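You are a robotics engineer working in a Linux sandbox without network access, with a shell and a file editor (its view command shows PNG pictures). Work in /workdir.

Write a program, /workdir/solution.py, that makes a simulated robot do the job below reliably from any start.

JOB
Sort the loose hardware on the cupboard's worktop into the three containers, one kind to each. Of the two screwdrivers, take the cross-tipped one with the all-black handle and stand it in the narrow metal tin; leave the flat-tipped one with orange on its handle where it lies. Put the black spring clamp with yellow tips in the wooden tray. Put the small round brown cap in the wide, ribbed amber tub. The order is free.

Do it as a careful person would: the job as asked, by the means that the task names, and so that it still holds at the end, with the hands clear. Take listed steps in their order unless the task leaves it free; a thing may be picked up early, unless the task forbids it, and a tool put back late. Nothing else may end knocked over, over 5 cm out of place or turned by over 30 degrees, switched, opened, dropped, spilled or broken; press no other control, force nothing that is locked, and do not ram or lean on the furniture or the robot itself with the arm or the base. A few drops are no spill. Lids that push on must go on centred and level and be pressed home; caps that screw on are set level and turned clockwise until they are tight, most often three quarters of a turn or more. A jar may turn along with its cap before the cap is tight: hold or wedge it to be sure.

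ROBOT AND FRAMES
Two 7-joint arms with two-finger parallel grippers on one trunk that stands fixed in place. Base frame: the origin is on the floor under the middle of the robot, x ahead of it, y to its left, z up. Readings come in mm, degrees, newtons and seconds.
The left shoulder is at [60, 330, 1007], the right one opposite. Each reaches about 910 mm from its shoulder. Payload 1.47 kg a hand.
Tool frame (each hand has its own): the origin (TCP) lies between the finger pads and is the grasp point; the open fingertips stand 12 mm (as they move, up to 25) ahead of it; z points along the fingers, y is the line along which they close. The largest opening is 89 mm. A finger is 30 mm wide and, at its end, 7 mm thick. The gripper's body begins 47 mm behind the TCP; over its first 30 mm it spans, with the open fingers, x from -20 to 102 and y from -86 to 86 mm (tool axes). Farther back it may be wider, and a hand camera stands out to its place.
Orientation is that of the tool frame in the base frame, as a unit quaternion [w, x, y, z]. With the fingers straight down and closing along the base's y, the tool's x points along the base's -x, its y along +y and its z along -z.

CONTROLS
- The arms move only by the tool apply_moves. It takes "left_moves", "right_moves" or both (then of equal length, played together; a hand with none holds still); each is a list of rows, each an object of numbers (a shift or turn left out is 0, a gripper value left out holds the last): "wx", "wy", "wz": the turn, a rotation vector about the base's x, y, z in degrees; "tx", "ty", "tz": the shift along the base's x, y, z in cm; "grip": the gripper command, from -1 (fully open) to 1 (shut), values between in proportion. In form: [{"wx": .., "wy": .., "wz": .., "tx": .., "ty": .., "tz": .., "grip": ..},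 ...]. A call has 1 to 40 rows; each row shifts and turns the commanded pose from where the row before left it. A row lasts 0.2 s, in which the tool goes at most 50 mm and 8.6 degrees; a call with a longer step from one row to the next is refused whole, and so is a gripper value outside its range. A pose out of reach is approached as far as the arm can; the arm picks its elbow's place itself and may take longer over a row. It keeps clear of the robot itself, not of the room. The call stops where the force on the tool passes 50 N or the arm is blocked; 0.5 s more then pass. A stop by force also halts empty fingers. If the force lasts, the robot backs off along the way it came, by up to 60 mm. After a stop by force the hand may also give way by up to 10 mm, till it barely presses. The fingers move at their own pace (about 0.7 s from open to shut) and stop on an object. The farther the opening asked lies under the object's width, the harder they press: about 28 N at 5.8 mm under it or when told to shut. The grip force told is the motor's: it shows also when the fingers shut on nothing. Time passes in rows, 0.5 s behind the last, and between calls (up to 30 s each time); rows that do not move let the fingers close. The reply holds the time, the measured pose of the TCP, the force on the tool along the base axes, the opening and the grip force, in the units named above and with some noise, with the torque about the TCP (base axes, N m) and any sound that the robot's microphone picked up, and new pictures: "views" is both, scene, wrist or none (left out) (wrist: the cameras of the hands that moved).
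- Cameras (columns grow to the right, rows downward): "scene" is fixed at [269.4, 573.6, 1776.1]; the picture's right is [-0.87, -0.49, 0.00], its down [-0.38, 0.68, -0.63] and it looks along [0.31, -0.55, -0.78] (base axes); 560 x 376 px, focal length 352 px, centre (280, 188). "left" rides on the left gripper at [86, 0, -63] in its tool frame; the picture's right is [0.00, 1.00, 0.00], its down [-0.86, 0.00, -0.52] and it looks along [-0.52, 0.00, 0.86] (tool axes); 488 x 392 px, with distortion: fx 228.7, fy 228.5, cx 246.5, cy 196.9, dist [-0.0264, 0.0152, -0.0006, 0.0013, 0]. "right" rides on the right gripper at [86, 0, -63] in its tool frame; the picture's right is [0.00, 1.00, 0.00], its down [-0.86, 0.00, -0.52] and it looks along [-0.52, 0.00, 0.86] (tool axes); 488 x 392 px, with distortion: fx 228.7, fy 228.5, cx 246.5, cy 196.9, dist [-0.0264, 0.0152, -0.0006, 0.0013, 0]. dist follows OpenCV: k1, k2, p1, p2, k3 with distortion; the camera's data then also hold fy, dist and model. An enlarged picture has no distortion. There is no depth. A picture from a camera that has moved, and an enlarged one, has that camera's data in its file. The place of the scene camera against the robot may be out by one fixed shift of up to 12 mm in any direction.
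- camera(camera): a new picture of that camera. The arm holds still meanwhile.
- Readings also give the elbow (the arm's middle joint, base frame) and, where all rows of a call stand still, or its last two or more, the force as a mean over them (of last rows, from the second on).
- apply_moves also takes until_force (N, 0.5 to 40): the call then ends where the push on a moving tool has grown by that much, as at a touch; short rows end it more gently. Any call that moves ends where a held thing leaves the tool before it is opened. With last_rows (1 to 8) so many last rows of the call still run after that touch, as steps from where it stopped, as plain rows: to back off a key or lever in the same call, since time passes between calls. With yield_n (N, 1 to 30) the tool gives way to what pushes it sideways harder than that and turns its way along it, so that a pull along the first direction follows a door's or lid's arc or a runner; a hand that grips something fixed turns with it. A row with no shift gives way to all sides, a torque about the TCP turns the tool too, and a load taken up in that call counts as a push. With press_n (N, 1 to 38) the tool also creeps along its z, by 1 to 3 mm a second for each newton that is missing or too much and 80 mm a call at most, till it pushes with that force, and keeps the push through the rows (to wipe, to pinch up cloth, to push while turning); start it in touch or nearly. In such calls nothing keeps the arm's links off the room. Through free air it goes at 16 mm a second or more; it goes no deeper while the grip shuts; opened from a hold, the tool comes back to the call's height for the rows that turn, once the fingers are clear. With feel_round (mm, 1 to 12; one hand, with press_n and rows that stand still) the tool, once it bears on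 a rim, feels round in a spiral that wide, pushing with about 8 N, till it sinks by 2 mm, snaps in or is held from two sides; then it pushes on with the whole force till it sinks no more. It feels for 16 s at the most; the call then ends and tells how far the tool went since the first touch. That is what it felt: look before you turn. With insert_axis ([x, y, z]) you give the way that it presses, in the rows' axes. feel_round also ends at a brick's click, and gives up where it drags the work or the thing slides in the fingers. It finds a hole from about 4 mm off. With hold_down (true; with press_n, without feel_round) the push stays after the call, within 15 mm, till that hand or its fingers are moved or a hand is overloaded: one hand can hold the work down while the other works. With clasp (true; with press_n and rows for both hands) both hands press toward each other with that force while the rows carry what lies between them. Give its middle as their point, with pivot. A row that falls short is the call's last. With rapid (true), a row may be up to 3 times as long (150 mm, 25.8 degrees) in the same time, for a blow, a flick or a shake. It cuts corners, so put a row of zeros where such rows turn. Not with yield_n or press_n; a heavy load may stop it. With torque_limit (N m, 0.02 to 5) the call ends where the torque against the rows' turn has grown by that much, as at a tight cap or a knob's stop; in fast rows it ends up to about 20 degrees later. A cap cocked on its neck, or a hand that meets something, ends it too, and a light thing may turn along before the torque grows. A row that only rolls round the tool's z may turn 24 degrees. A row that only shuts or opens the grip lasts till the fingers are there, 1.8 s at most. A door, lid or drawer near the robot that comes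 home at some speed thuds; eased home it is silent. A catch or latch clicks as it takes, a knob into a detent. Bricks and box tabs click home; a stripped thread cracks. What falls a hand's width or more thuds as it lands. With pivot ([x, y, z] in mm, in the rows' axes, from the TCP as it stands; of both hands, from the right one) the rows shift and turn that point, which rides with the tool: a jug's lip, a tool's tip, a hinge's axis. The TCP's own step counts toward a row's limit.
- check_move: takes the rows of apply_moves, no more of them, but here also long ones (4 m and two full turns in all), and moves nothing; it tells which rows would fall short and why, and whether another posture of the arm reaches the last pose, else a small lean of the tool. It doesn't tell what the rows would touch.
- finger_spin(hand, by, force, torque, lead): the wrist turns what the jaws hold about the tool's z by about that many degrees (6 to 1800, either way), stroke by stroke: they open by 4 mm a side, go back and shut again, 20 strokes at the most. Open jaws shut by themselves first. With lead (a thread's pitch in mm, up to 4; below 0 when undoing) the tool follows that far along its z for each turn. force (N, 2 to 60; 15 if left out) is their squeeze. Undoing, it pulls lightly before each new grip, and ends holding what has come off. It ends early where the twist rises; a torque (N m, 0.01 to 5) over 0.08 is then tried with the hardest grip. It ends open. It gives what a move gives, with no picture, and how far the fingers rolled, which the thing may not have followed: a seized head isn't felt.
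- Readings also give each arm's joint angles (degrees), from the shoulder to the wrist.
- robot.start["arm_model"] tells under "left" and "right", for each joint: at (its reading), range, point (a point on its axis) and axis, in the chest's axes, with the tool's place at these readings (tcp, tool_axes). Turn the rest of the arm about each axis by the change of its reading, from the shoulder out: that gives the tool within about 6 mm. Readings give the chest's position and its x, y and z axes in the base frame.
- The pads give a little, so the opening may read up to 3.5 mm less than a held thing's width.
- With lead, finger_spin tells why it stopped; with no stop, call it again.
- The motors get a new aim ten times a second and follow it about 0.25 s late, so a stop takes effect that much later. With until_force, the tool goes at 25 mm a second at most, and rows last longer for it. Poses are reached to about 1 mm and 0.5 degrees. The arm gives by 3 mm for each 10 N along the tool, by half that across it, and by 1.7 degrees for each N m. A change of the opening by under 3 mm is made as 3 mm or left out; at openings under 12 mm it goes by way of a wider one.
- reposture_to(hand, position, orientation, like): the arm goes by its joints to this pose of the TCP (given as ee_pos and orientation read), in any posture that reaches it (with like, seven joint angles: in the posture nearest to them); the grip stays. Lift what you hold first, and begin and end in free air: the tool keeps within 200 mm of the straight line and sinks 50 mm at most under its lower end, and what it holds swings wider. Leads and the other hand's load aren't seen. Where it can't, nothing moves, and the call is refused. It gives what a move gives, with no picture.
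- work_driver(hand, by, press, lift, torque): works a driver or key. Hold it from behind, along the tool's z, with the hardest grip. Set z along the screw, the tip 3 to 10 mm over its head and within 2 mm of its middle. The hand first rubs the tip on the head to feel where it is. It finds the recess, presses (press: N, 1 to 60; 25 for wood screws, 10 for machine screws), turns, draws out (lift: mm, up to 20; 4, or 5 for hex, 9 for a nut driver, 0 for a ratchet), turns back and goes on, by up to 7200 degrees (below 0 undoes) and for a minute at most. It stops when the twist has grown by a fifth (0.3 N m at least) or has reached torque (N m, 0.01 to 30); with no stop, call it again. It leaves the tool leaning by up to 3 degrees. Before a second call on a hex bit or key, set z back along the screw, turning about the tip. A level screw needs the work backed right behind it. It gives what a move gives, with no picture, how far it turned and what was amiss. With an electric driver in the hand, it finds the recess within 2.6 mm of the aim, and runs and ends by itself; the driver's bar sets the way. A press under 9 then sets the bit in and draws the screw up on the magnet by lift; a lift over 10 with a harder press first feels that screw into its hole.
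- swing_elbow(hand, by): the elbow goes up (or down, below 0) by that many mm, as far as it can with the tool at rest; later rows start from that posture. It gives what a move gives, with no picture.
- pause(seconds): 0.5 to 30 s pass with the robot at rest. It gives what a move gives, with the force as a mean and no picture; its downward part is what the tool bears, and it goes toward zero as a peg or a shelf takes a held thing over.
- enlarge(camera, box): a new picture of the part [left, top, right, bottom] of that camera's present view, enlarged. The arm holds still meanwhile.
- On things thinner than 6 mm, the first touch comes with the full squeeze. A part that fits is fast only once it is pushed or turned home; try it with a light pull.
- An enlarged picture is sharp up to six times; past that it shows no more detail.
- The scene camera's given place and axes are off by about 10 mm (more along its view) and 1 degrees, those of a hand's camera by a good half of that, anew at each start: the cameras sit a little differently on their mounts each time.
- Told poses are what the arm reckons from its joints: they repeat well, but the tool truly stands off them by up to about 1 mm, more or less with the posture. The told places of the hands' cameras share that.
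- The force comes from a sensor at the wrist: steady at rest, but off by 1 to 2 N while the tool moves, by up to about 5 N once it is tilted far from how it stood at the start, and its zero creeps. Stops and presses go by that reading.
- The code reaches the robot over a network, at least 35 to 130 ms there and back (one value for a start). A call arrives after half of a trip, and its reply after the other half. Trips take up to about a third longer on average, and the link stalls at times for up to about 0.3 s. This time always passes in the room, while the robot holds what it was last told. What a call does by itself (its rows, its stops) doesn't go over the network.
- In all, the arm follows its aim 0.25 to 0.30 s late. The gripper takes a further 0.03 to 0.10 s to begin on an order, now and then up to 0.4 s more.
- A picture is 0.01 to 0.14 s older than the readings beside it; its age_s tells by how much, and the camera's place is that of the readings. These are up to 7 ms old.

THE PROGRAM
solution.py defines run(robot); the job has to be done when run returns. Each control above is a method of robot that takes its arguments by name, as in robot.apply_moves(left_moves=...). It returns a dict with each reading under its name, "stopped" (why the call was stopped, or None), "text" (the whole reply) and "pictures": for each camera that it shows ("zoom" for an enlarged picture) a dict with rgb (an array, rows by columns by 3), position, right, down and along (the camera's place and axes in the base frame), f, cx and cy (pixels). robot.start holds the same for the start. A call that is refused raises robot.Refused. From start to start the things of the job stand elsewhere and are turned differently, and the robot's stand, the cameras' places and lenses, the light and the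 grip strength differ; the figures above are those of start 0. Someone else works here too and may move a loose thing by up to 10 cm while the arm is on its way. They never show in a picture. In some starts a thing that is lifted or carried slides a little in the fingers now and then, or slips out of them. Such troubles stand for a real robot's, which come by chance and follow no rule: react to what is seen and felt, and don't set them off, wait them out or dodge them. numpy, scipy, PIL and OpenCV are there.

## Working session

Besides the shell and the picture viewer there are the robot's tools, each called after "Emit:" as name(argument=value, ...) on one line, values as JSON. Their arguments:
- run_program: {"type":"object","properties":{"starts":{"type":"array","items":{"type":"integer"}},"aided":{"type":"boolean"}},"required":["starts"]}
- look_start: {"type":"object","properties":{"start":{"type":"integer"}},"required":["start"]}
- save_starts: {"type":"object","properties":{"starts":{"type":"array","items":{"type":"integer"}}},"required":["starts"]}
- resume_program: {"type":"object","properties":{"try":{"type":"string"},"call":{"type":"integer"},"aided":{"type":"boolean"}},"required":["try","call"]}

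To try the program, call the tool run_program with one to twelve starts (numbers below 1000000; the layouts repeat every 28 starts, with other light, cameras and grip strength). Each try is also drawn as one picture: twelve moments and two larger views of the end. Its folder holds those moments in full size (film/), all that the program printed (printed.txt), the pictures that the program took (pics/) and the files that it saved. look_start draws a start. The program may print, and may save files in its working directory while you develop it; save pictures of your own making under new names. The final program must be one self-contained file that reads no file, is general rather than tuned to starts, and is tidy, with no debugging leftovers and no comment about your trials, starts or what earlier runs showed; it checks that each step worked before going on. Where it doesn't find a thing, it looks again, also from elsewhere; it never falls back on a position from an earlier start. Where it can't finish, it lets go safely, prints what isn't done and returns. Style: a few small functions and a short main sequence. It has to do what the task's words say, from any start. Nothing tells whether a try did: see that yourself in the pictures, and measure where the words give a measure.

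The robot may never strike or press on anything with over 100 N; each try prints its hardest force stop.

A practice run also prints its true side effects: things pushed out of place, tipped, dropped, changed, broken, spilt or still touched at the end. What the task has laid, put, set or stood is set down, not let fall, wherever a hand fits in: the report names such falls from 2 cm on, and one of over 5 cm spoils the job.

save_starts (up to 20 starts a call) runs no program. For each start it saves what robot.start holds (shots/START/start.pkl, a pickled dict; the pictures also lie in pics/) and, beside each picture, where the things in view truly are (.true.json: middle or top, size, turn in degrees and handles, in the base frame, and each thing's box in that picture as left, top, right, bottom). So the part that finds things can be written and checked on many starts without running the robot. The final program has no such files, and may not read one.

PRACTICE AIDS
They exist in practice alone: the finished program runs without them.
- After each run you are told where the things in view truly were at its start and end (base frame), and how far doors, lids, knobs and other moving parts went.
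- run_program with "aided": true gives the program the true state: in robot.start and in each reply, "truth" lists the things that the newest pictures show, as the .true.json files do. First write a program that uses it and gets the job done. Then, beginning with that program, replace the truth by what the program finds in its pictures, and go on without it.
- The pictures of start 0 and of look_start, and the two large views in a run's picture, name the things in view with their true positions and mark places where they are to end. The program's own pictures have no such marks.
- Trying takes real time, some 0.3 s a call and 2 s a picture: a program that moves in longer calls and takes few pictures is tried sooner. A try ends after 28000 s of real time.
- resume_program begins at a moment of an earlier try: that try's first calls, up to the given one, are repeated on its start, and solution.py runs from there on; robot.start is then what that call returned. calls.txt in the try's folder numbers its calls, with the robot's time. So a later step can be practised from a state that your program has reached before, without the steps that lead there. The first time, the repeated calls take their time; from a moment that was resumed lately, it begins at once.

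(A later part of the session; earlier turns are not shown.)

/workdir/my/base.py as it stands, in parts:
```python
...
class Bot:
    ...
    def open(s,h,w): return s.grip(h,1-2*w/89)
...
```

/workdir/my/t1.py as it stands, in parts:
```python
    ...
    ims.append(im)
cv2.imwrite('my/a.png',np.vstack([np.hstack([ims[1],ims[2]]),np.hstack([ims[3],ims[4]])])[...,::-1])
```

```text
go left [ 579.  215. 1022.] 0 31 err [ 0.1 -0.5 -0.8] 0.4 None [9.8, -8.5, 4.2, 129.1, -13.4, 29.9, 23.7] F [-0.4, 0.0, 0.5] w 88.7 []
go left [ 466.  383. 1002.] 0 31 err [-0.2 -0.2  0.7] 0.5 None [7.4, -34.7, -16.5, 153.6, -9.1, 29.2, -1.8] F [0.2, 0.0, 0.6] w 88.7 []
go left [ 309.  380. 1202.] 0 31 err [ 0.4  0.7 -0.5] 0.4 None [3.6, -63.6, -8.0, 133.2, -6.6, 78.9, -2.2] F [0.3, 0.0, 0.8] w 88.7 []
go right [ 629. -170. 1192.] 0 31 err [-1.  -2.   0.1] 0.2 None [12.3, 0.8, 6.6, 90.9, -11.4, 59.1, 22.1] F [-0.1, -0.4, 0.2] w 88.7 []
go right [ 586. -209. 1102.] 70 31 err [ 1.   1.3 -0.7] 0.2 None [7.5, 0.9, -5.5, 101.2, 31.1, 68.2, -77.3] F [-0.6, 0.1, -0.3] w 88.7 []
go right [ 563. -106. 1123.] -60 10 err [-0.4  0.2 -0.6] 0.4 None [19.9, 16.3, 11.3, 71.6, -13.4, 92.2, 90.5] F [0.0, -0.1, 0.3] w 88.7 []
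go right [ 721. -232. 1102.] 0 31 err [ 0.7 -0.7  1.5] 0.3 None [-0.1, 15.4, 11.6, 87.4, -11.2, 47.5, 15.3] F [0.3, -0.6, 0.9] w 88.7 []
go right [ 559.   35. 1052.] 0 31 err [ 0.5  1.5 -0.3] 0.2 None [23.8, 11.0, 20.1, 99.3, -31.8, 50.8, 58.9] F [-0.4, 0.1, 0.1] w 88.7 []
go right [ 449. -115. 1002.] 0 31 err [-0.9 -1.1 -0.3] 0.4 None [20.6, -23.6, 12.8, 144.1, -20.4, 34.0, 48.1] F [-0.3, 0.4, -0.2] w 88.7 []
go right [ 429.   55. 1002.] 0 31 err [0.9 0.6 0.5] 0.4 None [21.4, -1.0, 32.7, 119.6, -34.0, 47.5, 74.6] F [-0.3, -0.2, 0.4] w 88.7 []

start 4: the program ran to its end; ended at 45 s after 35 calls; force stops 0; side effects: none; picture: runs/005_start4/film.png
truly, at the start (base frame, mm): cross screwdriver middle [460.0, -107.0, 865.0], turned 90.0 degrees; swab tin top [590.0, -127.0, 853.0], turned 90.0 degrees; spring clamp middle [461.0, 138.0, 863.0], turned 78.0 degrees; wooden tray top [610.0, 53.0, 858.0], turned 88.0 degrees; lid middle [470.0, -277.0, 858.0], turned 90.0 degrees; wooden tray middle [610.0, 53.0, 875.0], turned 90.0 degrees; swab tin middle [590.0, -127.0, 900.0], turned 90.0 degrees
truly, at the end (base frame, mm): cross screwdriver middle [460.0, -107.0, 865.0], turned 90.0 degrees; swab tin top [590.0, -127.0, 853.0], turned 90.0 degrees; spring clamp middle [461.0, 138.0, 863.0], turned 78.0 degrees; wooden tray top [610.0, 53.0, 858.0], turned 88.0 degrees; lid middle [470.0, -277.0, 858.0], turned 90.0 degrees; swab tin middle [590.0, -127.0, 900.0], turned 90.0 degrees; wooden tray middle [610.0, 53.0, 875.0], turned 90.0 degrees; flat screwdriver middle [790.0, -27.0, 865.0], turned 90.0 degrees
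go left [ 429.  220. 1192.] 0 31 err [ 1.3 -0.7 -0.7] 0.1 None [-10.6, -41.7, 20.5, 124.6, 10.0, 64.5, 6.9] F [0.2, -0.3, 0.7] w 88.8 []
go right [ 429. -220. 1192.] 0 31 err [-0.9 -0.2  0.2] 0.3 None [11.6, -38.7, 7.0, 125.0, -5.4, 63.9, 19.6] F [-0.1, 0.4, -0.7] w 88.8 []
go right [ 309. -380. 1202.] 0 31 err [-0.8 -0.2 -0. ] 0.3 None [10.4, -64.6, -10.0, 132.9, -11.2, 80.1, 2.4] F [0.1, -0.2, -0.5] w 88.8 []
go left [ 629.  170. 1192.] 0 31 err [-0.1  0.9 -0.7] 0.5 None [-17.4, 1.1, 36.8, 91.0, -12.2, 58.9, 23.2] F [0.3, 0.1, 0.3] w 88.8 []
go left [ 586.  209. 1102.] -70 31 err [-0.4 -1.1  1. ] 0.6 None [-19.5, 0.7, 21.9, 101.2, 30.2, 68.2, -77.0] F [0.4, -0.1, 0.7] w 88.8 []
go left [ 563.  106. 1123.] 60 10 err [ 0.7  0.6 -0.5] 0.3 None [-2.8, 20.3, 42.3, 70.7, -23.4, 94.9, 96.2] F [0.0, 0.2, 0.0] w 88.8 []
go left [ 529.   53. 1022.] 0 31 err [ 0.2 -0.3  0.8] 0.4 None [-9.7, -5.5, 44.0, 122.3, -22.5, 37.6, 50.1] F [-0.1, 0.0, 0.5] w 88.8 []
go left [ 380.  138. 1002.] 0 31 err [-1.1  0.3 -0.3] 0.3 None [8.9, -44.1, 28.6, 155.4, 4.0, 38.5, 32.1] F [-0.1, 0.2, 0.4] w 88.8 []
go left [ 309.  380. 1202.] 0 31 err [ 0.6 -0.2 -0.5] 0.4 None [6.4, -63.6, -9.1, 132.9, -8.0, 79.4, -0.9] F [0.3, 0.0, 0.5] w 88.8 []
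go right [ 629. -170. 1192.] 0 31 err [-0.4 -0.8  1.8] 0.2 None [13.5, 1.2, 5.6, 90.0, -11.7, 59.8, 22.4] F [0.1, 0.2, -0.5] w 88.8 []
go right [ 586. -209. 1102.] 70 31 err [ 0.5 -0.   0.4] 0.4 None [8.2, 1.0, -6.4, 100.9, 31.2, 68.8, -77.1] F [-0.3, 0.0, -0.4] w 88.8 []
go right [ 563. -106. 1123.] -60 10 err [ 0.2  0.2 -1.7] 0.4 None [20.1, 16.7, 10.8, 71.2, -12.8, 92.5, 89.6] F [0.2, -0.1, 0.6] w 88.8 []
go right [ 725. -281. 1102.] 0 31 err [-0.2  0.3  1. ] 0.3 None [-3.1, 14.5, 9.1, 88.7, -6.5, 46.2, 8.3] F [-0.4, 0.5, -0.1] w 88.8 []
go right [ 509. -127. 1052.] 0 31 err [-0.3 -0.9 -0.9] 0.1 None [7.0, -17.6, 20.1, 131.0, -12.9, 38.4, 35.9] F [0.0, -0.1, -0.2] w 88.8 []
go right [ 399. -277. 1002.] 0 31 err [ 0.3  0.2 -0.7] 0.2 None [11.1, -50.9, 0.3, 163.2, -9.1, 37.4, 17.1] F [0.0, 0.3, 0.0] w 88.8 []
go right [ 379. -107. 1002.] 0 31 err [-0.7  0.8  0.7] 0.2 None [14.2, -37.8, 27.5, 151.3, -4.9, 39.0, 43.5] F [-0.1, -0.1, -0.1] w 88.8 []

start 5: the program ran to its end; ended at 50 s after 35 calls; force stops 0; side effects: none; picture: runs/005_start5/film.png
truly, at the start (base frame, mm): cross screwdriver middle [529.0, -17.0, 865.0], turned -80.0 degrees; swab tin top [690.0, -64.0, 853.0], turned 90.0 degrees; spring clamp middle [600.0, 382.0, 863.0], turned -46.0 degrees; wooden tray top [710.0, 116.0, 858.0], turned 88.0 degrees; lid middle [570.0, -214.0, 858.0], turned 90.0 degrees; wax tub top [806.0, -246.0, 862.0], turned -5.0 degrees
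truly, at the end (base frame, mm): cross screwdriver middle [529.0, -17.0, 865.0], turned -80.0 degrees; swab tin top [690.0, -64.0, 853.0], turned 90.0 degrees; spring clamp middle [600.0, 382.0, 863.0], turned -46.0 degrees; wooden tray top [710.0, 116.0, 858.0], turned 88.0 degrees; lid middle [570.0, -214.0, 858.0], turned 90.0 degrees; wax tub top [806.0, -246.0, 862.0], turned -5.0 degrees; swab tin middle [690.0, -64.0, 900.0], turned 90.0 degrees; wooden tray middle [710.0, 116.0, 875.0], turned 90.0 degrees; amber glue tub middle [806.0, -246.0, 907.0], turned -5.0 degrees
go left [ 429.  220. 1192.] 0 31 err [ 0.6 -0.8  0.7] 0.4 None [6.1, -38.7, 10.6, 124.5, -1.8, 63.9, 16.9] F [0.5, -0.1, 0.2] w 88.8 []
go right [ 429. -220. 1192.] 0 31 err [-0.5 -0.9 -0.4] 0.3 None [16.7, -38.3, 3.9, 124.9, -8.9, 64.3, 22.4] F [0.2, 0.3, 0.4] w 88.8 []
go right [ 309. -380. 1202.] 0 31 err [-1.  0. -0.] 0.1 None [13.6, -65.1, -11.0, 132.7, -13.1, 80.8, 4.6] F [0.0, 0.2, -0.2] w 88.8 []
go left [ 629.  170. 1192.] 0 31 err [-0.   0.   0.4] 0.0 None [2.8, 1.4, 16.5, 90.2, -11.7, 59.5, 22.5] F [0.1, -0.3, -0.2] w 88.8 []
go left [ 586.  209. 1102.] -70 31 err [ 0.3 -0.7 -0.4] 0.4 None [-1.7, 1.0, 3.6, 101.0, 31.2, 68.6, -77.4] F [0.1, -0.4, 0.4] w 88.8 []
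go left [ 563.  106. 1123.] 60 10 err [-0.6  0.2  0.6] 0.6 None [12.9, 17.5, 20.4, 70.4, -15.7, 93.7, 92.0] F [0.3, -0.2, -0.1] w 88.8 []
go left [ 629.  116. 1022.] 0 31 err [0.1 0.5 1.1] 0.2 None [3.4, 6.8, 20.7, 110.9, -24.7, 36.2, 39.9] F [0.1, 0.2, 0.4] w 88.8 []
go left [ 519.  382. 1002.] 0 31 err [-0.5  0.  -0.7] 0.2 None [-1.8, -21.6, -5.4, 145.1, 4.1, 25.6, -10.7] F [0.2, -0.3, 0.0] w 88.8 []
go left [ 309.  380. 1202.] 0 31 err [ 0.8 -0.3 -0.3] 0.4 None [-7.3, -62.4, -4.7, 133.2, 1.6, 78.5, -10.5] F [-0.1, -0.5, -0.4] w 88.8 []
go right [ 629. -170. 1192.] 0 31 err [-0.   0.1 -0. ] 0.0 None [18.5, 1.3, 0.5, 90.2, -11.2, 59.5, 22.1] F [0.2, 0.1, -0.2] w 88.8 []
go right [ 586. -209. 1102.] 70 31 err [-0.6 -0.1  0.7] 0.2 None [13.1, 0.8, -11.4, 101.0, 31.2, 68.9, -77.5] F [0.8, -0.2, -0.4] w 88.8 []
go right [ 563. -106. 1123.] -60 10 err [-0.1 -0.1 -0.2] 0.3 None [23.5, 16.7, 6.4, 70.8, -11.7, 92.7, 89.2] F [-0.1, 0.0, 0.3] w 88.8 []
go right [ 745. -246. 1102.] 0 31 err [-0.   0.2  0.9] 0.1 None [2.0, 19.7, 7.6, 81.4, -9.3, 48.6, 12.8] F [0.1, 0.5, -0.1] w 88.8 []
go right [ 609.  -64. 1052.] 0 31 err [ 0.2 -0.8 -0.7] 0.2 None [17.9, 6.4, 12.4, 106.1, -24.4, 42.6, 44.3] F [0.0, -0.1, -0.2] w 88.8 []
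go right [ 499. -214. 1002.] 0 31 err [-0.4  1.  -0.7] 0.3 None [16.2, -22.6, 0.6, 145.2, -17.3, 28.4, 29.9] F [0.3, 0.1, 0.4] w 88.8 []
go right [ 448.  -17. 1002.] 0 31 err [ 0.9 -1.6 -0.4] 0.3 None [17.8, -10.8, 26.5, 130.5, -26.7, 39.5, 62.4] F [0.1, 0.2, 0.1] w 88.8 []

start 6: the program ran to its end; ended at 47 s after 35 calls; force stops 0; side effects: none; picture: runs/005_start6/film.png
truly, at the start (base frame, mm): cross screwdriver middle [450.0, -180.0, 865.0], turned 95.0 degrees; swab tin top [654.0, -50.0, 853.0], turned 90.0 degrees; spring clamp middle [494.0, 262.0, 863.0], turned 148.0 degrees; wooden tray top [674.0, 130.0, 858.0], turned 88.0 degrees; lid middle [534.0, -200.0, 858.0], turned 90.0 degrees; swab tin middle [654.0, -50.0, 900.0], turned 90.0 degrees
truly, at the end (base frame, mm): cross screwdriver middle [450.0, -180.0, 865.0], turned 95.0 degrees; swab tin top [654.0, -50.0, 853.0], turned 90.0 degrees; spring clamp middle [494.0, 262.0, 863.0], turned 148.0 degrees; wooden tray top [674.0, 130.0, 858.0], turned 88.0 degrees; lid middle [534.0, -200.0, 858.0], turned 90.0 degrees; swab tin middle [654.0, -50.0, 900.0], turned 90.0 degrees; amber glue tub middle [725.0, -274.0, 907.0], turned 36.0 degrees
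go left [ 429.  220. 1192.] 0 31 err [0.5 0.2 0.1] 0.2 None [6.9, -38.9, 10.0, 124.9, -2.4, 63.6, 17.1] F [0.7, -0.4, 0.4] w 88.9 []
go right [ 429. -220. 1192.] 0 31 err [1.4 0.3 0.2] 0.2 None [16.9, -38.0, 3.7, 124.7, -8.9, 64.1, 22.3] F [-0.1, 0.3, -0.1] w 88.9 []
go right [ 309. -380. 1202.] 0 31 err [-0.7 -0.1 -0.2] 0.3 None [14.7, -65.4, -11.2, 132.8, -14.1, 80.8, 5.6] F [0.0, 0.5, 0.1] w 88.9 []
go left [ 629.  170. 1192.] 0 31 err [-1.1  0.2  2. ] 0.2 None [3.6, 1.3, 15.7, 89.9, -11.7, 60.0, 22.5] F [0.6, 0.2, 0.5] w 88.9 []
go left [ 586.  209. 1102.] -70 31 err [ 0.8 -0.1 -1.2] 0.3 None [-1.1, 0.9, 3.0, 101.3, 31.2, 68.3, -77.4] F [0.5, 0.1, -0.1] w 88.9 []
go left [ 563.  106. 1123.] 60 10 err [ 0.4  0.8 -1.1] 0.3 None [13.4, 17.1, 19.4, 71.1, -15.4, 92.9, 91.1] F [-0.4, 0.2, 0.1] w 88.9 []
go left [ 593.  130. 1022.] 0 31 err [ 0.1 -0.3  1.4] 0.3 None [5.5, -0.7, 17.9, 119.4, -21.4, 34.3, 38.5] F [0.0, 0.0, 0.6] w 88.9 []
go left [ 413.  262. 1002.] 0 31 err [ 0.6  0.3 -1.3] 0.3 None [10.1, -45.7, 3.4, 160.6, -7.2, 35.2, 17.7] F [0.7, -0.2, 0.3] w 88.9 []
go left [ 309.  380. 1202.] 0 31 err [-0.8  0.2  0.6] 0.3 None [7.6, -63.9, -9.4, 132.7, -9.0, 79.8, 0.3] F [0.1, -0.1, 0.0] w 88.9 []
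go right [ 629. -170. 1192.] 0 31 err [-0.7 -1.2 -0.2] 0.4 None [18.4, 1.0, 0.4, 90.7, -10.7, 59.1, 21.6] F [0.0, 0.2, -0.2] w 88.9 []
go right [ 586. -209. 1102.] 70 31 err [ 0.1  0.6 -0. ] 0.6 None [13.4, 0.7, -11.5, 101.4, 31.4, 68.3, -77.1] F [0.2, 0.0, 0.3] w 88.9 []
go right [ 563. -106. 1123.] -60 10 err [1.  0.2 1.1] 0.3 None [23.8, 16.7, 5.9, 70.5, -11.5, 92.6, 88.8] F [-0.2, 0.0, 0.3] w 88.9 []
go right [ 664. -274. 1102.] 0 31 err [ 0.5 -0.4 -0.7] 0.2 None [6.6, 2.3, -0.4, 104.4, -4.8, 42.4, 8.6] F [-0.2, -0.2, 0.1] w 88.9 []
go right [ 573.  -50. 1052.] 0 31 err [-0.3  0.6 -0. ] 0.3 None [20.3, 2.1, 13.3, 110.6, -25.3, 43.6, 48.2] F [-0.3, 0.4, -0.1] w 88.9 []
go right [ 463. -200. 1002.] 0 31 err [ 0.3 -0.1 -0. ] 0.4 None [20.6, -29.0, 0.2, 149.6, -20.0, 31.5, 35.7] F [0.2, 0.1, -0.3] w 88.9 []
go right [ 369. -180. 1002.] 0 31 err [ 0.2 -0.2  0.3] 0.2 None [25.9, -47.9, 7.5, 159.9, -15.7, 42.1, 41.3] F [0.0, 0.2, 0.0] w 88.9 []

start 7: the program ran to its end; ended at 45 s after 35 calls; force stops 0; side effects: none; picture: runs/005_start7/film.png
truly, at the start (base frame, mm): cross screwdriver middle [396.0, -206.0, 865.0], turned 96.0 degrees; swab tin top [590.0, -152.0, 853.0], turned 90.0 degrees; spring clamp middle [532.0, 208.0, 863.0], turned 4.0 degrees; wooden tray top [610.0, 28.0, 858.0], turned 88.0 degrees; lid middle [470.0, -302.0, 858.0], turned 90.0 degrees; wax tub top [630.0, -312.0, 862.0], turned 90.0 degrees; wooden tray middle [610.0, 28.0, 875.0], turned 90.0 degrees; swab tin middle [590.0, -152.0, 900.0], turned 90.0 degrees; amber glue tub middle [630.0, -312.0, 907.0], turned 90.0 degrees
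truly, at the end (base frame, mm): cross screwdriver middle [396.0, -206.0, 865.0], turned 96.0 degrees; swab tin top [590.0, -152.0, 853.0], turned 90.0 degrees; spring clamp middle [532.0, 208.0, 863.0], turned 4.0 degrees; wooden tray top [610.0, 28.0, 858.0], turned 88.0 degrees; lid middle [470.0, -302.0, 858.0], turned 90.0 degrees; wax tub top [630.0, -312.0, 862.0], turned 90.0 degrees; swab tin middle [590.0, -152.0, 900.0], turned 90.0 degrees; amber glue tub middle [630.0, -312.0, 907.0], turned 90.0 degrees; wooden tray middle [610.0, 28.0, 875.0], turned 90.0 degrees
go left [ 429.  220. 1192.] 0 31 err [-0.4 -0.5 -2.1] 0.2 None [-6.1, -41.2, 17.9, 125.2, 7.1, 63.8, 9.4] F [0.2, -0.6, 0.2] w 88.7 []
go right [ 429. -220. 1192.] 0 31 err [ 0.4 -1.6  0.1] 0.4 None [12.1, -38.3, 6.7, 124.7, -6.0, 64.0, 20.0] F [0.7, 2.0, -0.7] w 88.7 []
go right [ 309. -380. 1202.] 0 31 err [-1.   0.2  0.4] 0.2 None [10.8, -64.6, -10.1, 132.8, -11.3, 80.2, 2.6] F [0.8, 2.2, -0.6] w 88.7 []
go left [ 629.  170. 1192.] 0 31 err [ 0.5 -0.2  0.8] 0.4 None [-11.8, 1.8, 31.6, 89.8, -12.6, 60.0, 22.7] F [0.2, -0.6, 0.5] w 88.7 []
go left [ 586.  209. 1102.] -70 31 err [-0.3  0.2 -1. ] 0.4 None [-15.0, 0.7, 17.0, 101.4, 30.9, 68.3, -76.9] F [-0.1, 2.2, -0.2] w 88.7 []
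go left [ 563.  106. 1123.] 60 10 err [ 0.4 -0.6 -0.8] 0.3 None [0.9, 19.9, 37.4, 70.0, -21.8, 95.0, 95.0] F [-0.2, -0.9, 0.6] w 88.7 []
go left [ 529.   28. 1022.] 0 31 err [-0.5  0.1  0.3] 0.1 None [-3.4, -1.4, 41.1, 118.6, -27.8, 40.5, 55.8] F [-0.1, -0.3, 0.4] w 88.7 []
go left [ 451.  208. 1002.] 0 31 err [ 0.2 -0.6 -0.1] 0.4 None [4.6, -33.7, 15.9, 152.6, -2.8, 30.4, 22.3] F [0.1, -0.3, 0.2] w 88.7 []
go left [ 309.  380. 1202.] 0 31 err [ 0.6  0.1 -0.1] 0.1 None [3.0, -63.3, -7.9, 133.0, -5.8, 79.0, -3.2] F [0.3, -0.4, -0.1] w 88.7 []
go right [ 629. -170. 1192.] 0 31 err [-1.2  0.   2.5] 0.2 None [14.3, 1.0, 4.7, 90.3, -11.2, 59.5, 22.1] F [0.8, 2.0, -0.8] w 88.7 []
go right [ 586. -209. 1102.] 70 31 err [ 1.6 -0.  -1.9] 0.3 None [9.2, 1.2, -7.3, 100.9, 30.7, 68.4, -77.2] F [0.7, 1.8, -1.1] w 88.7 []
go right [ 563. -106. 1123.] -60 10 err [ 0.2 -0.7  1.1] 0.2 None [21.1, 16.7, 9.6, 70.6, -12.9, 92.9, 89.7] F [0.1, 0.1, 0.5] w 88.7 []
go right [ 569. -312. 1102.] 0 31 err [-0.1  1.6 -0.1] 0.1 None [15.1, -16.9, -11.2, 124.0, -7.6, 41.8, 7.7] F [0.8, 2.5, -0.7] w 88.7 []
go right [ 509. -152. 1052.] 0 31 err [ 0.3 -0.9 -0.6] 0.3 None [16.6, -18.9, 8.3, 133.1, -16.6, 38.3, 35.8] F [0.9, 1.9, -0.9] w 88.7 []
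go right [ 399. -302. 1002.] 0 31 err [0.1 0.3 0.4] 0.3 None [14.0, -52.2, -7.9, 163.0, -15.5, 39.2, 16.9] F [0.9, 1.7, -0.8] w 88.7 []
go right [ 315. -206. 1002.] 0 31 err [ 0.1 -0.6  0.1] 0.4 None [25.1, -66.5, 11.7, 167.1, -7.1, 52.6, 35.4] F [1.2, 1.8, -0.5] w 88.7 []

start 8: the program ran to its end; ended at 47 s after 35 calls; force stops 0; side effects: none; picture: runs/005_start8/film.png
truly, at the start (base frame, mm): cross screwdriver middle [517.0, 77.0, 865.0], turned 79.0 degrees; swab tin top [640.0, 42.0, 853.0], turned 90.0 degrees; spring clamp middle [463.0, 283.0, 864.0], turned -89.0 degrees; wooden tray top [660.0, 222.0, 858.0], turned 88.0 degrees; lid middle [520.0, -108.0, 858.0], turned 90.0 degrees; wax tub top [787.0, -156.0, 862.0], turned -128.0 degrees; swab tin middle [640.0, 42.0, 900.0], turned 90.0 degrees
truly, at the end (base frame, mm): cross screwdriver middle [517.0, 77.0, 865.0], turned 79.0 degrees; swab tin top [640.0, 42.0, 853.0], turned 90.0 degrees; spring clamp middle [463.0, 283.0, 864.0], turned -89.0 degrees; wooden tray top [660.0, 222.0, 858.0], turned 88.0 degrees; lid middle [520.0, -108.0, 858.0], turned 90.0 degrees; wax tub top [787.0, -156.0, 862.0], turned -128.0 degrees; swab tin middle [640.0, 42.0, 900.0], turned 90.0 degrees; wooden tray middle [660.0, 222.0, 875.0], turned 90.0 degrees; flat screwdriver middle [840.0, 142.0, 865.0], turned 90.0 degrees; amber glue tub middle [787.0, -156.0, 907.0], turned -128.0 degrees
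go left [ 429.  220. 1192.] 0 31 err [-0.   1.2 -0.8] 0.4 None [19.2, -38.2, 2.2, 124.9, -10.4, 64.5, 23.8] F [-0.9, 0.5, -0.1] w 88.8 []
go right [ 429. -220. 1192.] 0 31 err [-0.7 -1.   1.9] 0.2 None [-5.8, -40.9, 17.5, 124.5, 6.6, 64.4, 9.4] F [-0.5, -1.0, -1.9] w 88.8 []
go right [ 309. -380. 1202.] 0 31 err [-1.3 -0.1 -1.1] 0.4 None [-5.3, -63.2, -5.3, 133.7, -0.2, 78.4, -9.2] F [0.0, -0.7, -2.5] w 88.8 []
go left [ 629.  170. 1192.] 0 31 err [-0.1 -0.2  0.5] 0.3 None [16.8, 1.3, 2.4, 90.1, -11.7, 59.7, 22.5] F [-0.8, 0.3, -0.1] w 88.8 []
go left [ 586.  209. 1102.] -70 31 err [ 0.2 -0.4 -0.8] 0.5 None [11.5, 1.1, -9.8, 100.8, 31.2, 68.9, -77.8] F [-0.4, 0.5, -0.2] w 88.8 []
go left [ 563.  106. 1123.] 60 10 err [-0.6  0.3 -0.8] 0.7 None [22.5, 16.4, 7.8, 71.3, -12.4, 92.5, 90.1] F [-0.5, 0.2, 0.0] w 88.8 []
go left [ 579.  222. 1022.] 0 31 err [ 0.6 -0.8  0.8] 0.7 None [14.6, -8.7, -1.3, 128.9, -13.6, 30.5, 22.6] F [-0.9, 0.3, 0.2] w 88.8 []
go left [ 382.  283. 1002.] 0 31 err [-0.5  1.  -1.1] 0.3 None [15.7, -56.6, -4.7, 165.3, -15.3, 41.5, 21.1] F [-0.8, 0.3, 0.1] w 88.8 []
go left [ 309.  380. 1202.] 0 31 err [-0.6 -0.5  0.4] 0.4 None [14.9, -65.5, -11.2, 132.8, -14.3, 80.7, 5.9] F [-0.8, 0.0, 0.2] w 88.8 []
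go right [ 629. -170. 1192.] 0 31 err [-1.1 -1.2  0.7] 0.2 None [-5.4, 1.1, 24.7, 90.5, -12.0, 59.5, 22.8] F [-0.4, -1.1, -2.5] w 88.8 []
go right [ 586. -209. 1102.] 70 31 err [ 1.   1.  -0.6] 0.2 None [-9.2, 1.1, 11.3, 100.9, 30.8, 68.5, -77.0] F [0.5, -0.7, 0.3] w 88.8 []
go right [ 563. -106. 1123.] -60 10 err [0.6 0.  0.7] 0.2 None [8.2, 18.3, 27.0, 70.1, -18.2, 94.1, 93.0] F [0.2, -0.5, -1.1] w 88.8 []
go right [ 726. -156. 1102.] 0 31 err [ 0.1  0.  -0.3] 0.1 None [-8.9, 23.0, 33.6, 80.0, -28.4, 53.2, 31.0] F [-0.4, -0.9, -2.1] w 88.8 []
go right [ 559.   42. 1052.] 0 31 err [ 0.3 -0.4 -0.2] 0.2 None [9.8, 13.6, 37.0, 98.0, -37.7, 53.5, 62.7] F [0.3, -1.2, -2.5] w 88.8 []
go right [ 449. -108. 1002.] 0 31 err [-0.8  0.8 -0.2] 0.6 None [5.7, -24.9, 28.0, 143.4, -9.1, 33.0, 40.1] F [-0.3, -0.9, -2.3] w 88.8 []
go right [ 436.   77. 1002.] 0 31 err [0.7 0.9 0.5] 0.2 None [1.2, 5.6, 55.8, 114.5, -40.1, 50.9, 79.1] F [-0.9, -1.0, -2.5] w 88.8 []

start 9: the program ran to its end; ended at 48 s after 35 calls; force stops 0; side effects: none; picture: runs/005_start9/film.png
truly, at the start (base frame, mm): cross screwdriver middle [510.0, 79.0, 865.0], turned 90.0 degrees; swab tin top [640.0, 59.0, 853.0], turned 90.0 degrees; spring clamp middle [479.0, 318.0, 863.0], turned 126.0 degrees; wooden tray top [660.0, 239.0, 858.0], turned 88.0 degrees; lid middle [520.0, -91.0, 858.0], turned 90.0 degrees; wax tub top [821.0, -219.0, 862.0], turned -12.0 degrees; swab tin middle [640.0, 59.0, 900.0], turned 90.0 degrees
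truly, at the end (base frame, mm): cross screwdriver middle [510.0, 79.0, 865.0], turned 90.0 degrees; swab tin top [640.0, 59.0, 853.0], turned 90.0 degrees; spring clamp middle [479.0, 318.0, 863.0], turned 126.0 degrees; wooden tray top [660.0, 239.0, 858.0], turned 88.0 degrees; lid middle [520.0, -91.0, 858.0], turned 90.0 degrees; wax tub top [821.0, -219.0, 862.0], turned -12.0 degrees; swab tin middle [640.0, 59.0, 900.0], turned 90.0 degrees; wooden tray middle [660.0, 239.0, 875.0], turned 90.0 degrees; flat screwdriver middle [840.0, 159.0, 865.0], turned 90.0 degrees
go left [ 429.  220. 1192.] 0 31 err [ 0.8 -0.5  1. ] 0.2 None [19.2, -37.7, 2.3, 124.3, -10.2, 64.8, 23.3] F [0.9, 0.4, 0.0] w 88.8 []
go right [ 429. -220. 1192.] 0 31 err [ 0.8  0.2 -0.9] 0.2 None [11.0, -38.5, 7.4, 125.0, -5.0, 63.6, 19.1] F [-0.8, -1.0, 2.0] w 88.8 []
go right [ 309. -380. 1202.] 0 31 err [ 0.3 -0.3  0.5] 0.4 None [9.7, -64.1, -9.8, 132.7, -10.8, 80.0, 2.1] F [-0.6, -0.9, 1.6] w 88.8 []
go left [ 629.  170. 1192.] 0 31 err [ 0.3  0.  -0.7] 0.3 None [16.7, 1.4, 2.3, 90.2, -11.3, 59.5, 22.5] F [1.3, 0.6, -0.1] w 88.8 []
go left [ 586.  209. 1102.] -70 31 err [-0.4  0.2  0.9] 0.4 None [11.5, 0.7, -9.8, 101.2, 31.4, 68.6, -77.5] F [0.1, 0.2, -0.7] w 88.8 []
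go left [ 563.  106. 1123.] 60 10 err [ 0.1 -0.9 -0.2] 0.2 None [22.6, 16.9, 7.8, 70.5, -12.1, 92.8, 89.5] F [0.2, 0.1, 0.3] w 88.8 []
go left [ 579.  239. 1022.] 0 31 err [ 0.2 -1.   0.7] 0.5 None [14.1, -9.5, -2.7, 130.0, -12.5, 29.8, 20.0] F [0.7, 0.6, 0.3] w 88.8 []
go left [ 398.  318. 1002.] 0 31 err [0.7 0.7 0.6] 0.4 None [11.7, -53.2, -9.3, 163.6, -15.0, 38.8, 13.4] F [0.8, 0.5, 0.1] w 88.8 []
go left [ 309.  380. 1202.] 0 31 err [ 0.2 -0.3 -1.8] 0.3 None [11.6, -64.7, -10.3, 133.1, -12.0, 80.0, 3.5] F [1.2, 0.6, -0.3] w 88.8 []
go right [ 629. -170. 1192.] 0 31 err [-0.9 -1.8 -0.3] 0.4 None [12.9, 0.8, 5.9, 90.9, -11.1, 59.0, 22.4] F [-0.5, -1.1, 1.8] w 88.8 []
go right [ 586. -209. 1102.] 70 31 err [-0.4  1.6 -0.7] 0.2 None [8.4, 0.7, -6.3, 101.3, 30.9, 68.3, -77.1] F [0.4, -2.6, 0.0] w 88.8 []
go right [ 563. -106. 1123.] -60 10 err [-0.  -0.7  0.4] 0.4 None [20.3, 16.7, 10.8, 70.9, -13.4, 92.8, 90.3] F [-0.6, 0.6, 1.1] w 88.8 []
go right [ 760. -219. 1102.] 0 31 err [-0.   1.6  0.4] 0.7 None [0.5, 25.1, 13.7, 73.8, -14.7, 52.3, 17.0] F [-0.7, -0.6, 1.8] w 88.8 []
go right [ 559.   59. 1052.] 0 31 err [ 1.5 -2.5 -0.4] 0.2 None [26.8, 14.0, 19.3, 95.3, -33.0, 52.8, 60.8] F [-0.7, -0.8, 1.7] w 88.8 []
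go right [ 449.  -91. 1002.] 0 31 err [-0.5  0.2  0.4] 0.4 None [22.7, -20.3, 13.9, 140.9, -23.3, 35.4, 53.3] F [-1.2, -1.2, 1.9] w 88.8 []
go right [ 429.   79. 1002.] 0 31 err [ 0.4 -0.4 -0. ] 0.2 None [25.9, 3.1, 30.7, 115.3, -36.6, 49.8, 77.6] F [-0.7, -1.2, 1.3] w 88.8 []

start 10: the program ran to its end; ended at 47 s after 35 calls; force stops 0; side effects: none; picture: runs/005_start10/film.png
truly, at the start (base frame, mm): cross screwdriver middle [547.0, -251.0, 865.0], turned 82.0 degrees; swab tin top [750.0, -100.0, 853.0], turned 90.0 degrees; spring clamp middle [678.0, 299.0, 863.0], turned 9.0 degrees; wooden tray top [770.0, 80.0, 858.0], turned 88.0 degrees; lid middle [630.0, -250.0, 858.0], turned 90.0 degrees; wax tub top [766.0, -264.0, 862.0], turned -7.0 degrees
truly, at the end (base frame, mm): cross screwdriver middle [547.0, -251.0, 865.0], turned 82.0 degrees; swab tin top [750.0, -100.0, 853.0], turned 90.0 degrees; spring clamp middle [678.0, 299.0, 863.0], turned 9.0 degrees; wooden tray top [770.0, 80.0, 858.0], turned 88.0 degrees; lid middle [630.0, -250.0, 858.0], turned 90.0 degrees; wax tub top [766.0, -264.0, 862.0], turned -7.0 degrees; amber glue tub middle [766.0, -264.0, 907.0], turned -7.0 degrees; swab tin middle [750.0, -100.0, 900.0], turned 90.0 degrees
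go left [ 429.  220. 1192.] 0 31 err [-1.   1.5  0.3] 0.2 None [1.1, -39.8, 13.4, 124.9, 1.8, 64.0, 13.3] F [0.0, 0.6, -0.1] w 88.9 []
go right [ 429. -220. 1192.] 0 31 err [ 0.1 -0.3  1. ] 0.3 None [13.2, -38.4, 6.1, 124.7, -6.6, 64.1, 20.4] F [0.1, 0.4, 0.9] w 88.9 []
go right [ 309. -380. 1202.] 0 31 err [-1.  -0.4 -1. ] 0.2 None [11.7, -65.0, -10.6, 133.0, -11.9, 80.2, 3.3] F [-0.1, -0.7, 0.3] w 88.9 []
go left [ 629.  170. 1192.] 0 31 err [-0.8  0.6  1.3] 0.2 None [-3.0, 1.1, 22.4, 90.4, -12.1, 59.4, 22.6] F [0.3, 0.1, 0.0] w 88.9 []
go left [ 586.  209. 1102.] -70 31 err [ 1.1 -0.6 -0.2] 0.1 None [-7.0, 1.1, 9.2, 100.8, 30.5, 68.5, -76.9] F [-0.1, 0.8, 0.5] w 88.9 []
go left [ 563.  106. 1123.] 60 10 err [-0.7 -0.6  0.1] 0.3 None [9.5, 18.0, 25.3, 70.4, -17.7, 94.0, 92.6] F [0.3, -0.5, 0.2] w 88.9 []
go left [ 689.   80. 1022.] 0 31 err [-0.2 -0.1  0.2] 0.3 None [1.3, 22.1, 27.9, 92.1, -33.3, 43.8, 44.2] F [0.2, -0.2, 0.0] w 88.9 []
go left [ 597.  299. 1002.] 0 31 err [ 0.5  0.1 -0.2] 0.2 None [-17.5, -6.7, 20.9, 130.7, 1.3, 24.8, 2.9] F [0.0, 0.4, 0.1] w 88.9 []
go left [ 309.  380. 1202.] 0 31 err [ 0.2 -0.2 -0.9] 0.4 None [-16.8, -62.4, -1.6, 133.4, 8.1, 78.9, -17.3] F [0.0, -0.2, -0.4] w 88.9 []
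go right [ 629. -170. 1192.] 0 31 err [ 0.9 -0.1 -1.3] 0.2 None [15.3, 1.3, 3.6, 90.5, -11.1, 59.1, 22.1] F [-0.2, -0.1, 0.2] w 88.9 []
go right [ 586. -209. 1102.] 70 31 err [-0.7  0.4  2.1] 0.4 None [10.4, 0.5, -8.5, 101.3, 31.1, 68.4, -77.3] F [-0.3, -0.1, 0.6] w 88.9 []
go right [ 563. -106. 1123.] -60 10 err [-0.5 -0.6 -1.9] 0.2 None [21.2, 16.2, 9.3, 71.8, -12.5, 92.1, 89.8] F [-0.1, -0.2, -0.1] w 88.9 []
go right [ 705. -264. 1102.] 0 31 err [0.2 0.  0.6] 0.3 None [0.6, 10.6, 6.8, 94.0, -6.6, 44.6, 10.2] F [-0.4, -0.3, 0.5] w 88.9 []
go right [ 669. -100. 1052.] 0 31 err [-0.   1.3 -0.7] 0.2 None [14.8, 13.8, 10.0, 97.1, -21.4, 42.4, 36.3] F [0.0, 0.3, 0.0] w 88.9 []
go right [ 559. -250. 1002.] 0 31 err [-0.4 -1.4  0.5] 0.3 None [7.2, -12.6, 2.6, 136.7, -9.8, 25.7, 17.6] F [0.3, -0.3, 0.5] w 88.9 []
go right [ 466. -251. 1002.] 0 31 err [ 0.2 -0.1 -1. ] 0.2 None [11.0, -31.9, 1.9, 152.5, -11.9, 29.6, 21.6] F [-0.7, 0.2, 0.3] w 88.9 []

start 11: the program ran to its end; ended at 46 s after 35 calls; force stops 0; side effects: none; picture: runs/005_start11/film.png
truly, at the start (base frame, mm): cross screwdriver middle [463.0, 48.0, 865.0], turned 83.0 degrees; swab tin top [590.0, -36.0, 853.0], turned 90.0 degrees; spring clamp middle [438.0, 316.0, 864.0], turned -163.0 degrees; wooden tray top [610.0, 144.0, 858.0], turned 88.0 degrees; lid middle [470.0, -186.0, 858.0], turned 90.0 degrees; swab tin middle [590.0, -36.0, 900.0], turned 90.0 degrees; wooden tray middle [610.0, 144.0, 875.0], turned 90.0 degrees
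truly, at the end (base frame, mm): cross screwdriver middle [463.0, 48.0, 865.0], turned 83.0 degrees; swab tin top [590.0, -36.0, 853.0], turned 90.0 degrees; spring clamp middle [438.0, 316.0, 864.0], turned -163.0 degrees; wooden tray top [610.0, 144.0, 858.0], turned 88.0 degrees; lid middle [470.0, -186.0, 858.0], turned 90.0 degrees; swab tin middle [590.0, -36.0, 900.0], turned 90.0 degrees; wooden tray middle [610.0, 144.0, 875.0], turned 90.0 degrees; flat screwdriver middle [790.0, 64.0, 865.0], turned 90.0 degrees
go left [ 429.  220. 1192.] 0 31 err [-0.3 -0.7 -1.3] 0.3 None [14.0, -38.5, 5.5, 125.2, -6.9, 63.7, 20.8] F [1.1, -1.3, -0.2] w 88.9 []
go right [ 429. -220. 1192.] 0 31 err [-0.3 -1.5  0.5] 0.3 None [14.3, -38.5, 5.3, 125.0, -7.2, 63.9, 20.9] F [0.2, -0.5, -0.2] w 88.9 []
go right [ 309. -380. 1202.] 0 31 err [-0.   0.1 -0.1] 0.3 None [12.8, -64.7, -10.9, 132.7, -12.6, 80.5, 3.7] F [-0.1, -0.5, -0.2] w 88.9 []
go left [ 629.  170. 1192.] 0 31 err [-0.4  0.  -0.8] 0.5 None [11.1, 1.4, 8.2, 90.2, -11.9, 59.8, 22.8] F [1.1, -1.2, -0.9] w 88.9 []
go left [ 586.  209. 1102.] -70 31 err [-0.3 -0.2  1.3] 0.4 None [5.9, 0.8, -4.2, 100.9, 31.2, 68.9, -77.6] F [0.1, 0.3, -0.7] w 88.9 []
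go left [ 563.  106. 1123.] 60 10 err [ 0.8  0.4 -0. ] 0.4 None [18.5, 16.9, 12.8, 70.6, -13.4, 93.0, 90.3] F [0.5, -0.3, -0.1] w 88.9 []
go left [ 529.  144. 1022.] 0 31 err [-0.2  0.3  0.6] 0.4 None [16.0, -13.3, 8.5, 132.8, -19.8, 33.1, 38.8] F [1.1, -1.3, -0.3] w 88.9 []
go left [ 357.  316. 1002.] 0 31 err [-0.1 -0.5 -1.1] 0.3 None [14.8, -66.5, -10.3, 168.2, -17.9, 48.1, 16.5] F [1.3, -0.9, -0.7] w 88.9 []
go left [ 309.  380. 1202.] 0 31 err [0.2 0.3 0.6] 0.3 None [15.8, -64.9, -11.7, 132.2, -14.6, 81.3, 6.0] F [1.0, -1.5, -0.4] w 88.9 []
go right [ 629. -170. 1192.] 0 31 err [-0.7  0.   0.3] 0.3 None [17.7, 1.3, 1.3, 90.1, -11.1, 59.7, 21.9] F [0.0, -0.2, -0.4] w 88.9 []
go right [ 586. -209. 1102.] 70 31 err [0.2 0.3 1.2] 0.4 None [12.6, 0.7, -10.8, 101.0, 31.2, 68.6, -77.0] F [-0.4, -0.4, -0.2] w 88.9 []
go right [ 563. -106. 1123.] -60 10 err [-1.  -1.5 -0.4] 0.2 None [22.9, 16.0, 7.3, 71.8, -12.2, 92.2, 89.3] F [0.1, -0.2, 0.0] w 88.9 []
go right [ 739. -341. 1102.] 0 31 err [-0.3 -0.8  0.2] 0.4 None [-4.8, 17.0, 4.6, 85.3, -1.7, 47.0, 0.3] F [-0.3, -0.8, -0.6] w 88.9 []
go right [ 509.  -36. 1052.] 0 31 err [-0.   0.8 -1. ] 0.3 None [14.7, -6.6, 23.5, 119.6, -23.4, 43.9, 52.5] F [0.0, -0.6, -0.5] w 88.9 []
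go right [ 399. -186. 1002.] 0 31 err [0.4 0.4 0.6] 0.3 None [20.7, -41.9, 7.8, 157.1, -14.1, 37.5, 36.8] F [0.1, -0.2, 0.1] w 88.9 []
go right [ 382.   48. 1002.] 0 31 err [1.  0.4 0.1] 0.2 None [13.7, -9.6, 43.0, 126.4, -26.8, 46.4, 73.3] F [-0.3, -0.2, -0.3] w 88.9 []
```

```bash
cd /workdir; cat > my/ds.py <<'E'
import pickle,numpy as np,cv2,glob
def load(run,s): return pickle.load(open(f'runs/{run}_start{s}/log.pkl','rb'))
def sheet(ims,cols,name='my/a.png',labels=None):
    h=max(i.shape[0] for i in ims);w=max(i.shape[1] for i in ims)
    M=np.zeros((h*((len(ims)+cols-1)//cols),w*cols,3),np.uint8)
    for k,i in enumerate(ims):
        i=np.ascontiguousarray(i if i.ndim==3 else np.dstack([i]*3)).astype(np.uint8).copy()
        if labels: cv2.putText(i,str(labels[k]),(4,14),0,.5,(255,0,0),1)
        M[(k//cols)*h:(k//cols)*h+i.shape[0],(k%cols)*w:(k%cols)*w+i.shape[1]]=i
    cv2.imwrite(name,M[...,::-1])
E
python3 -c "
import sys;sys.path.insert(0,'my')
from ds import *
L=load('005',2)
L=[e for e in L if e['tag'] not in('rawtray','cap','cal')][:16]
sheet([e['pic']['rgb'] for e in L],4,labels=[e['cam']+' '+e['tag'] for e in L])
"
```

```text
(no output)
```

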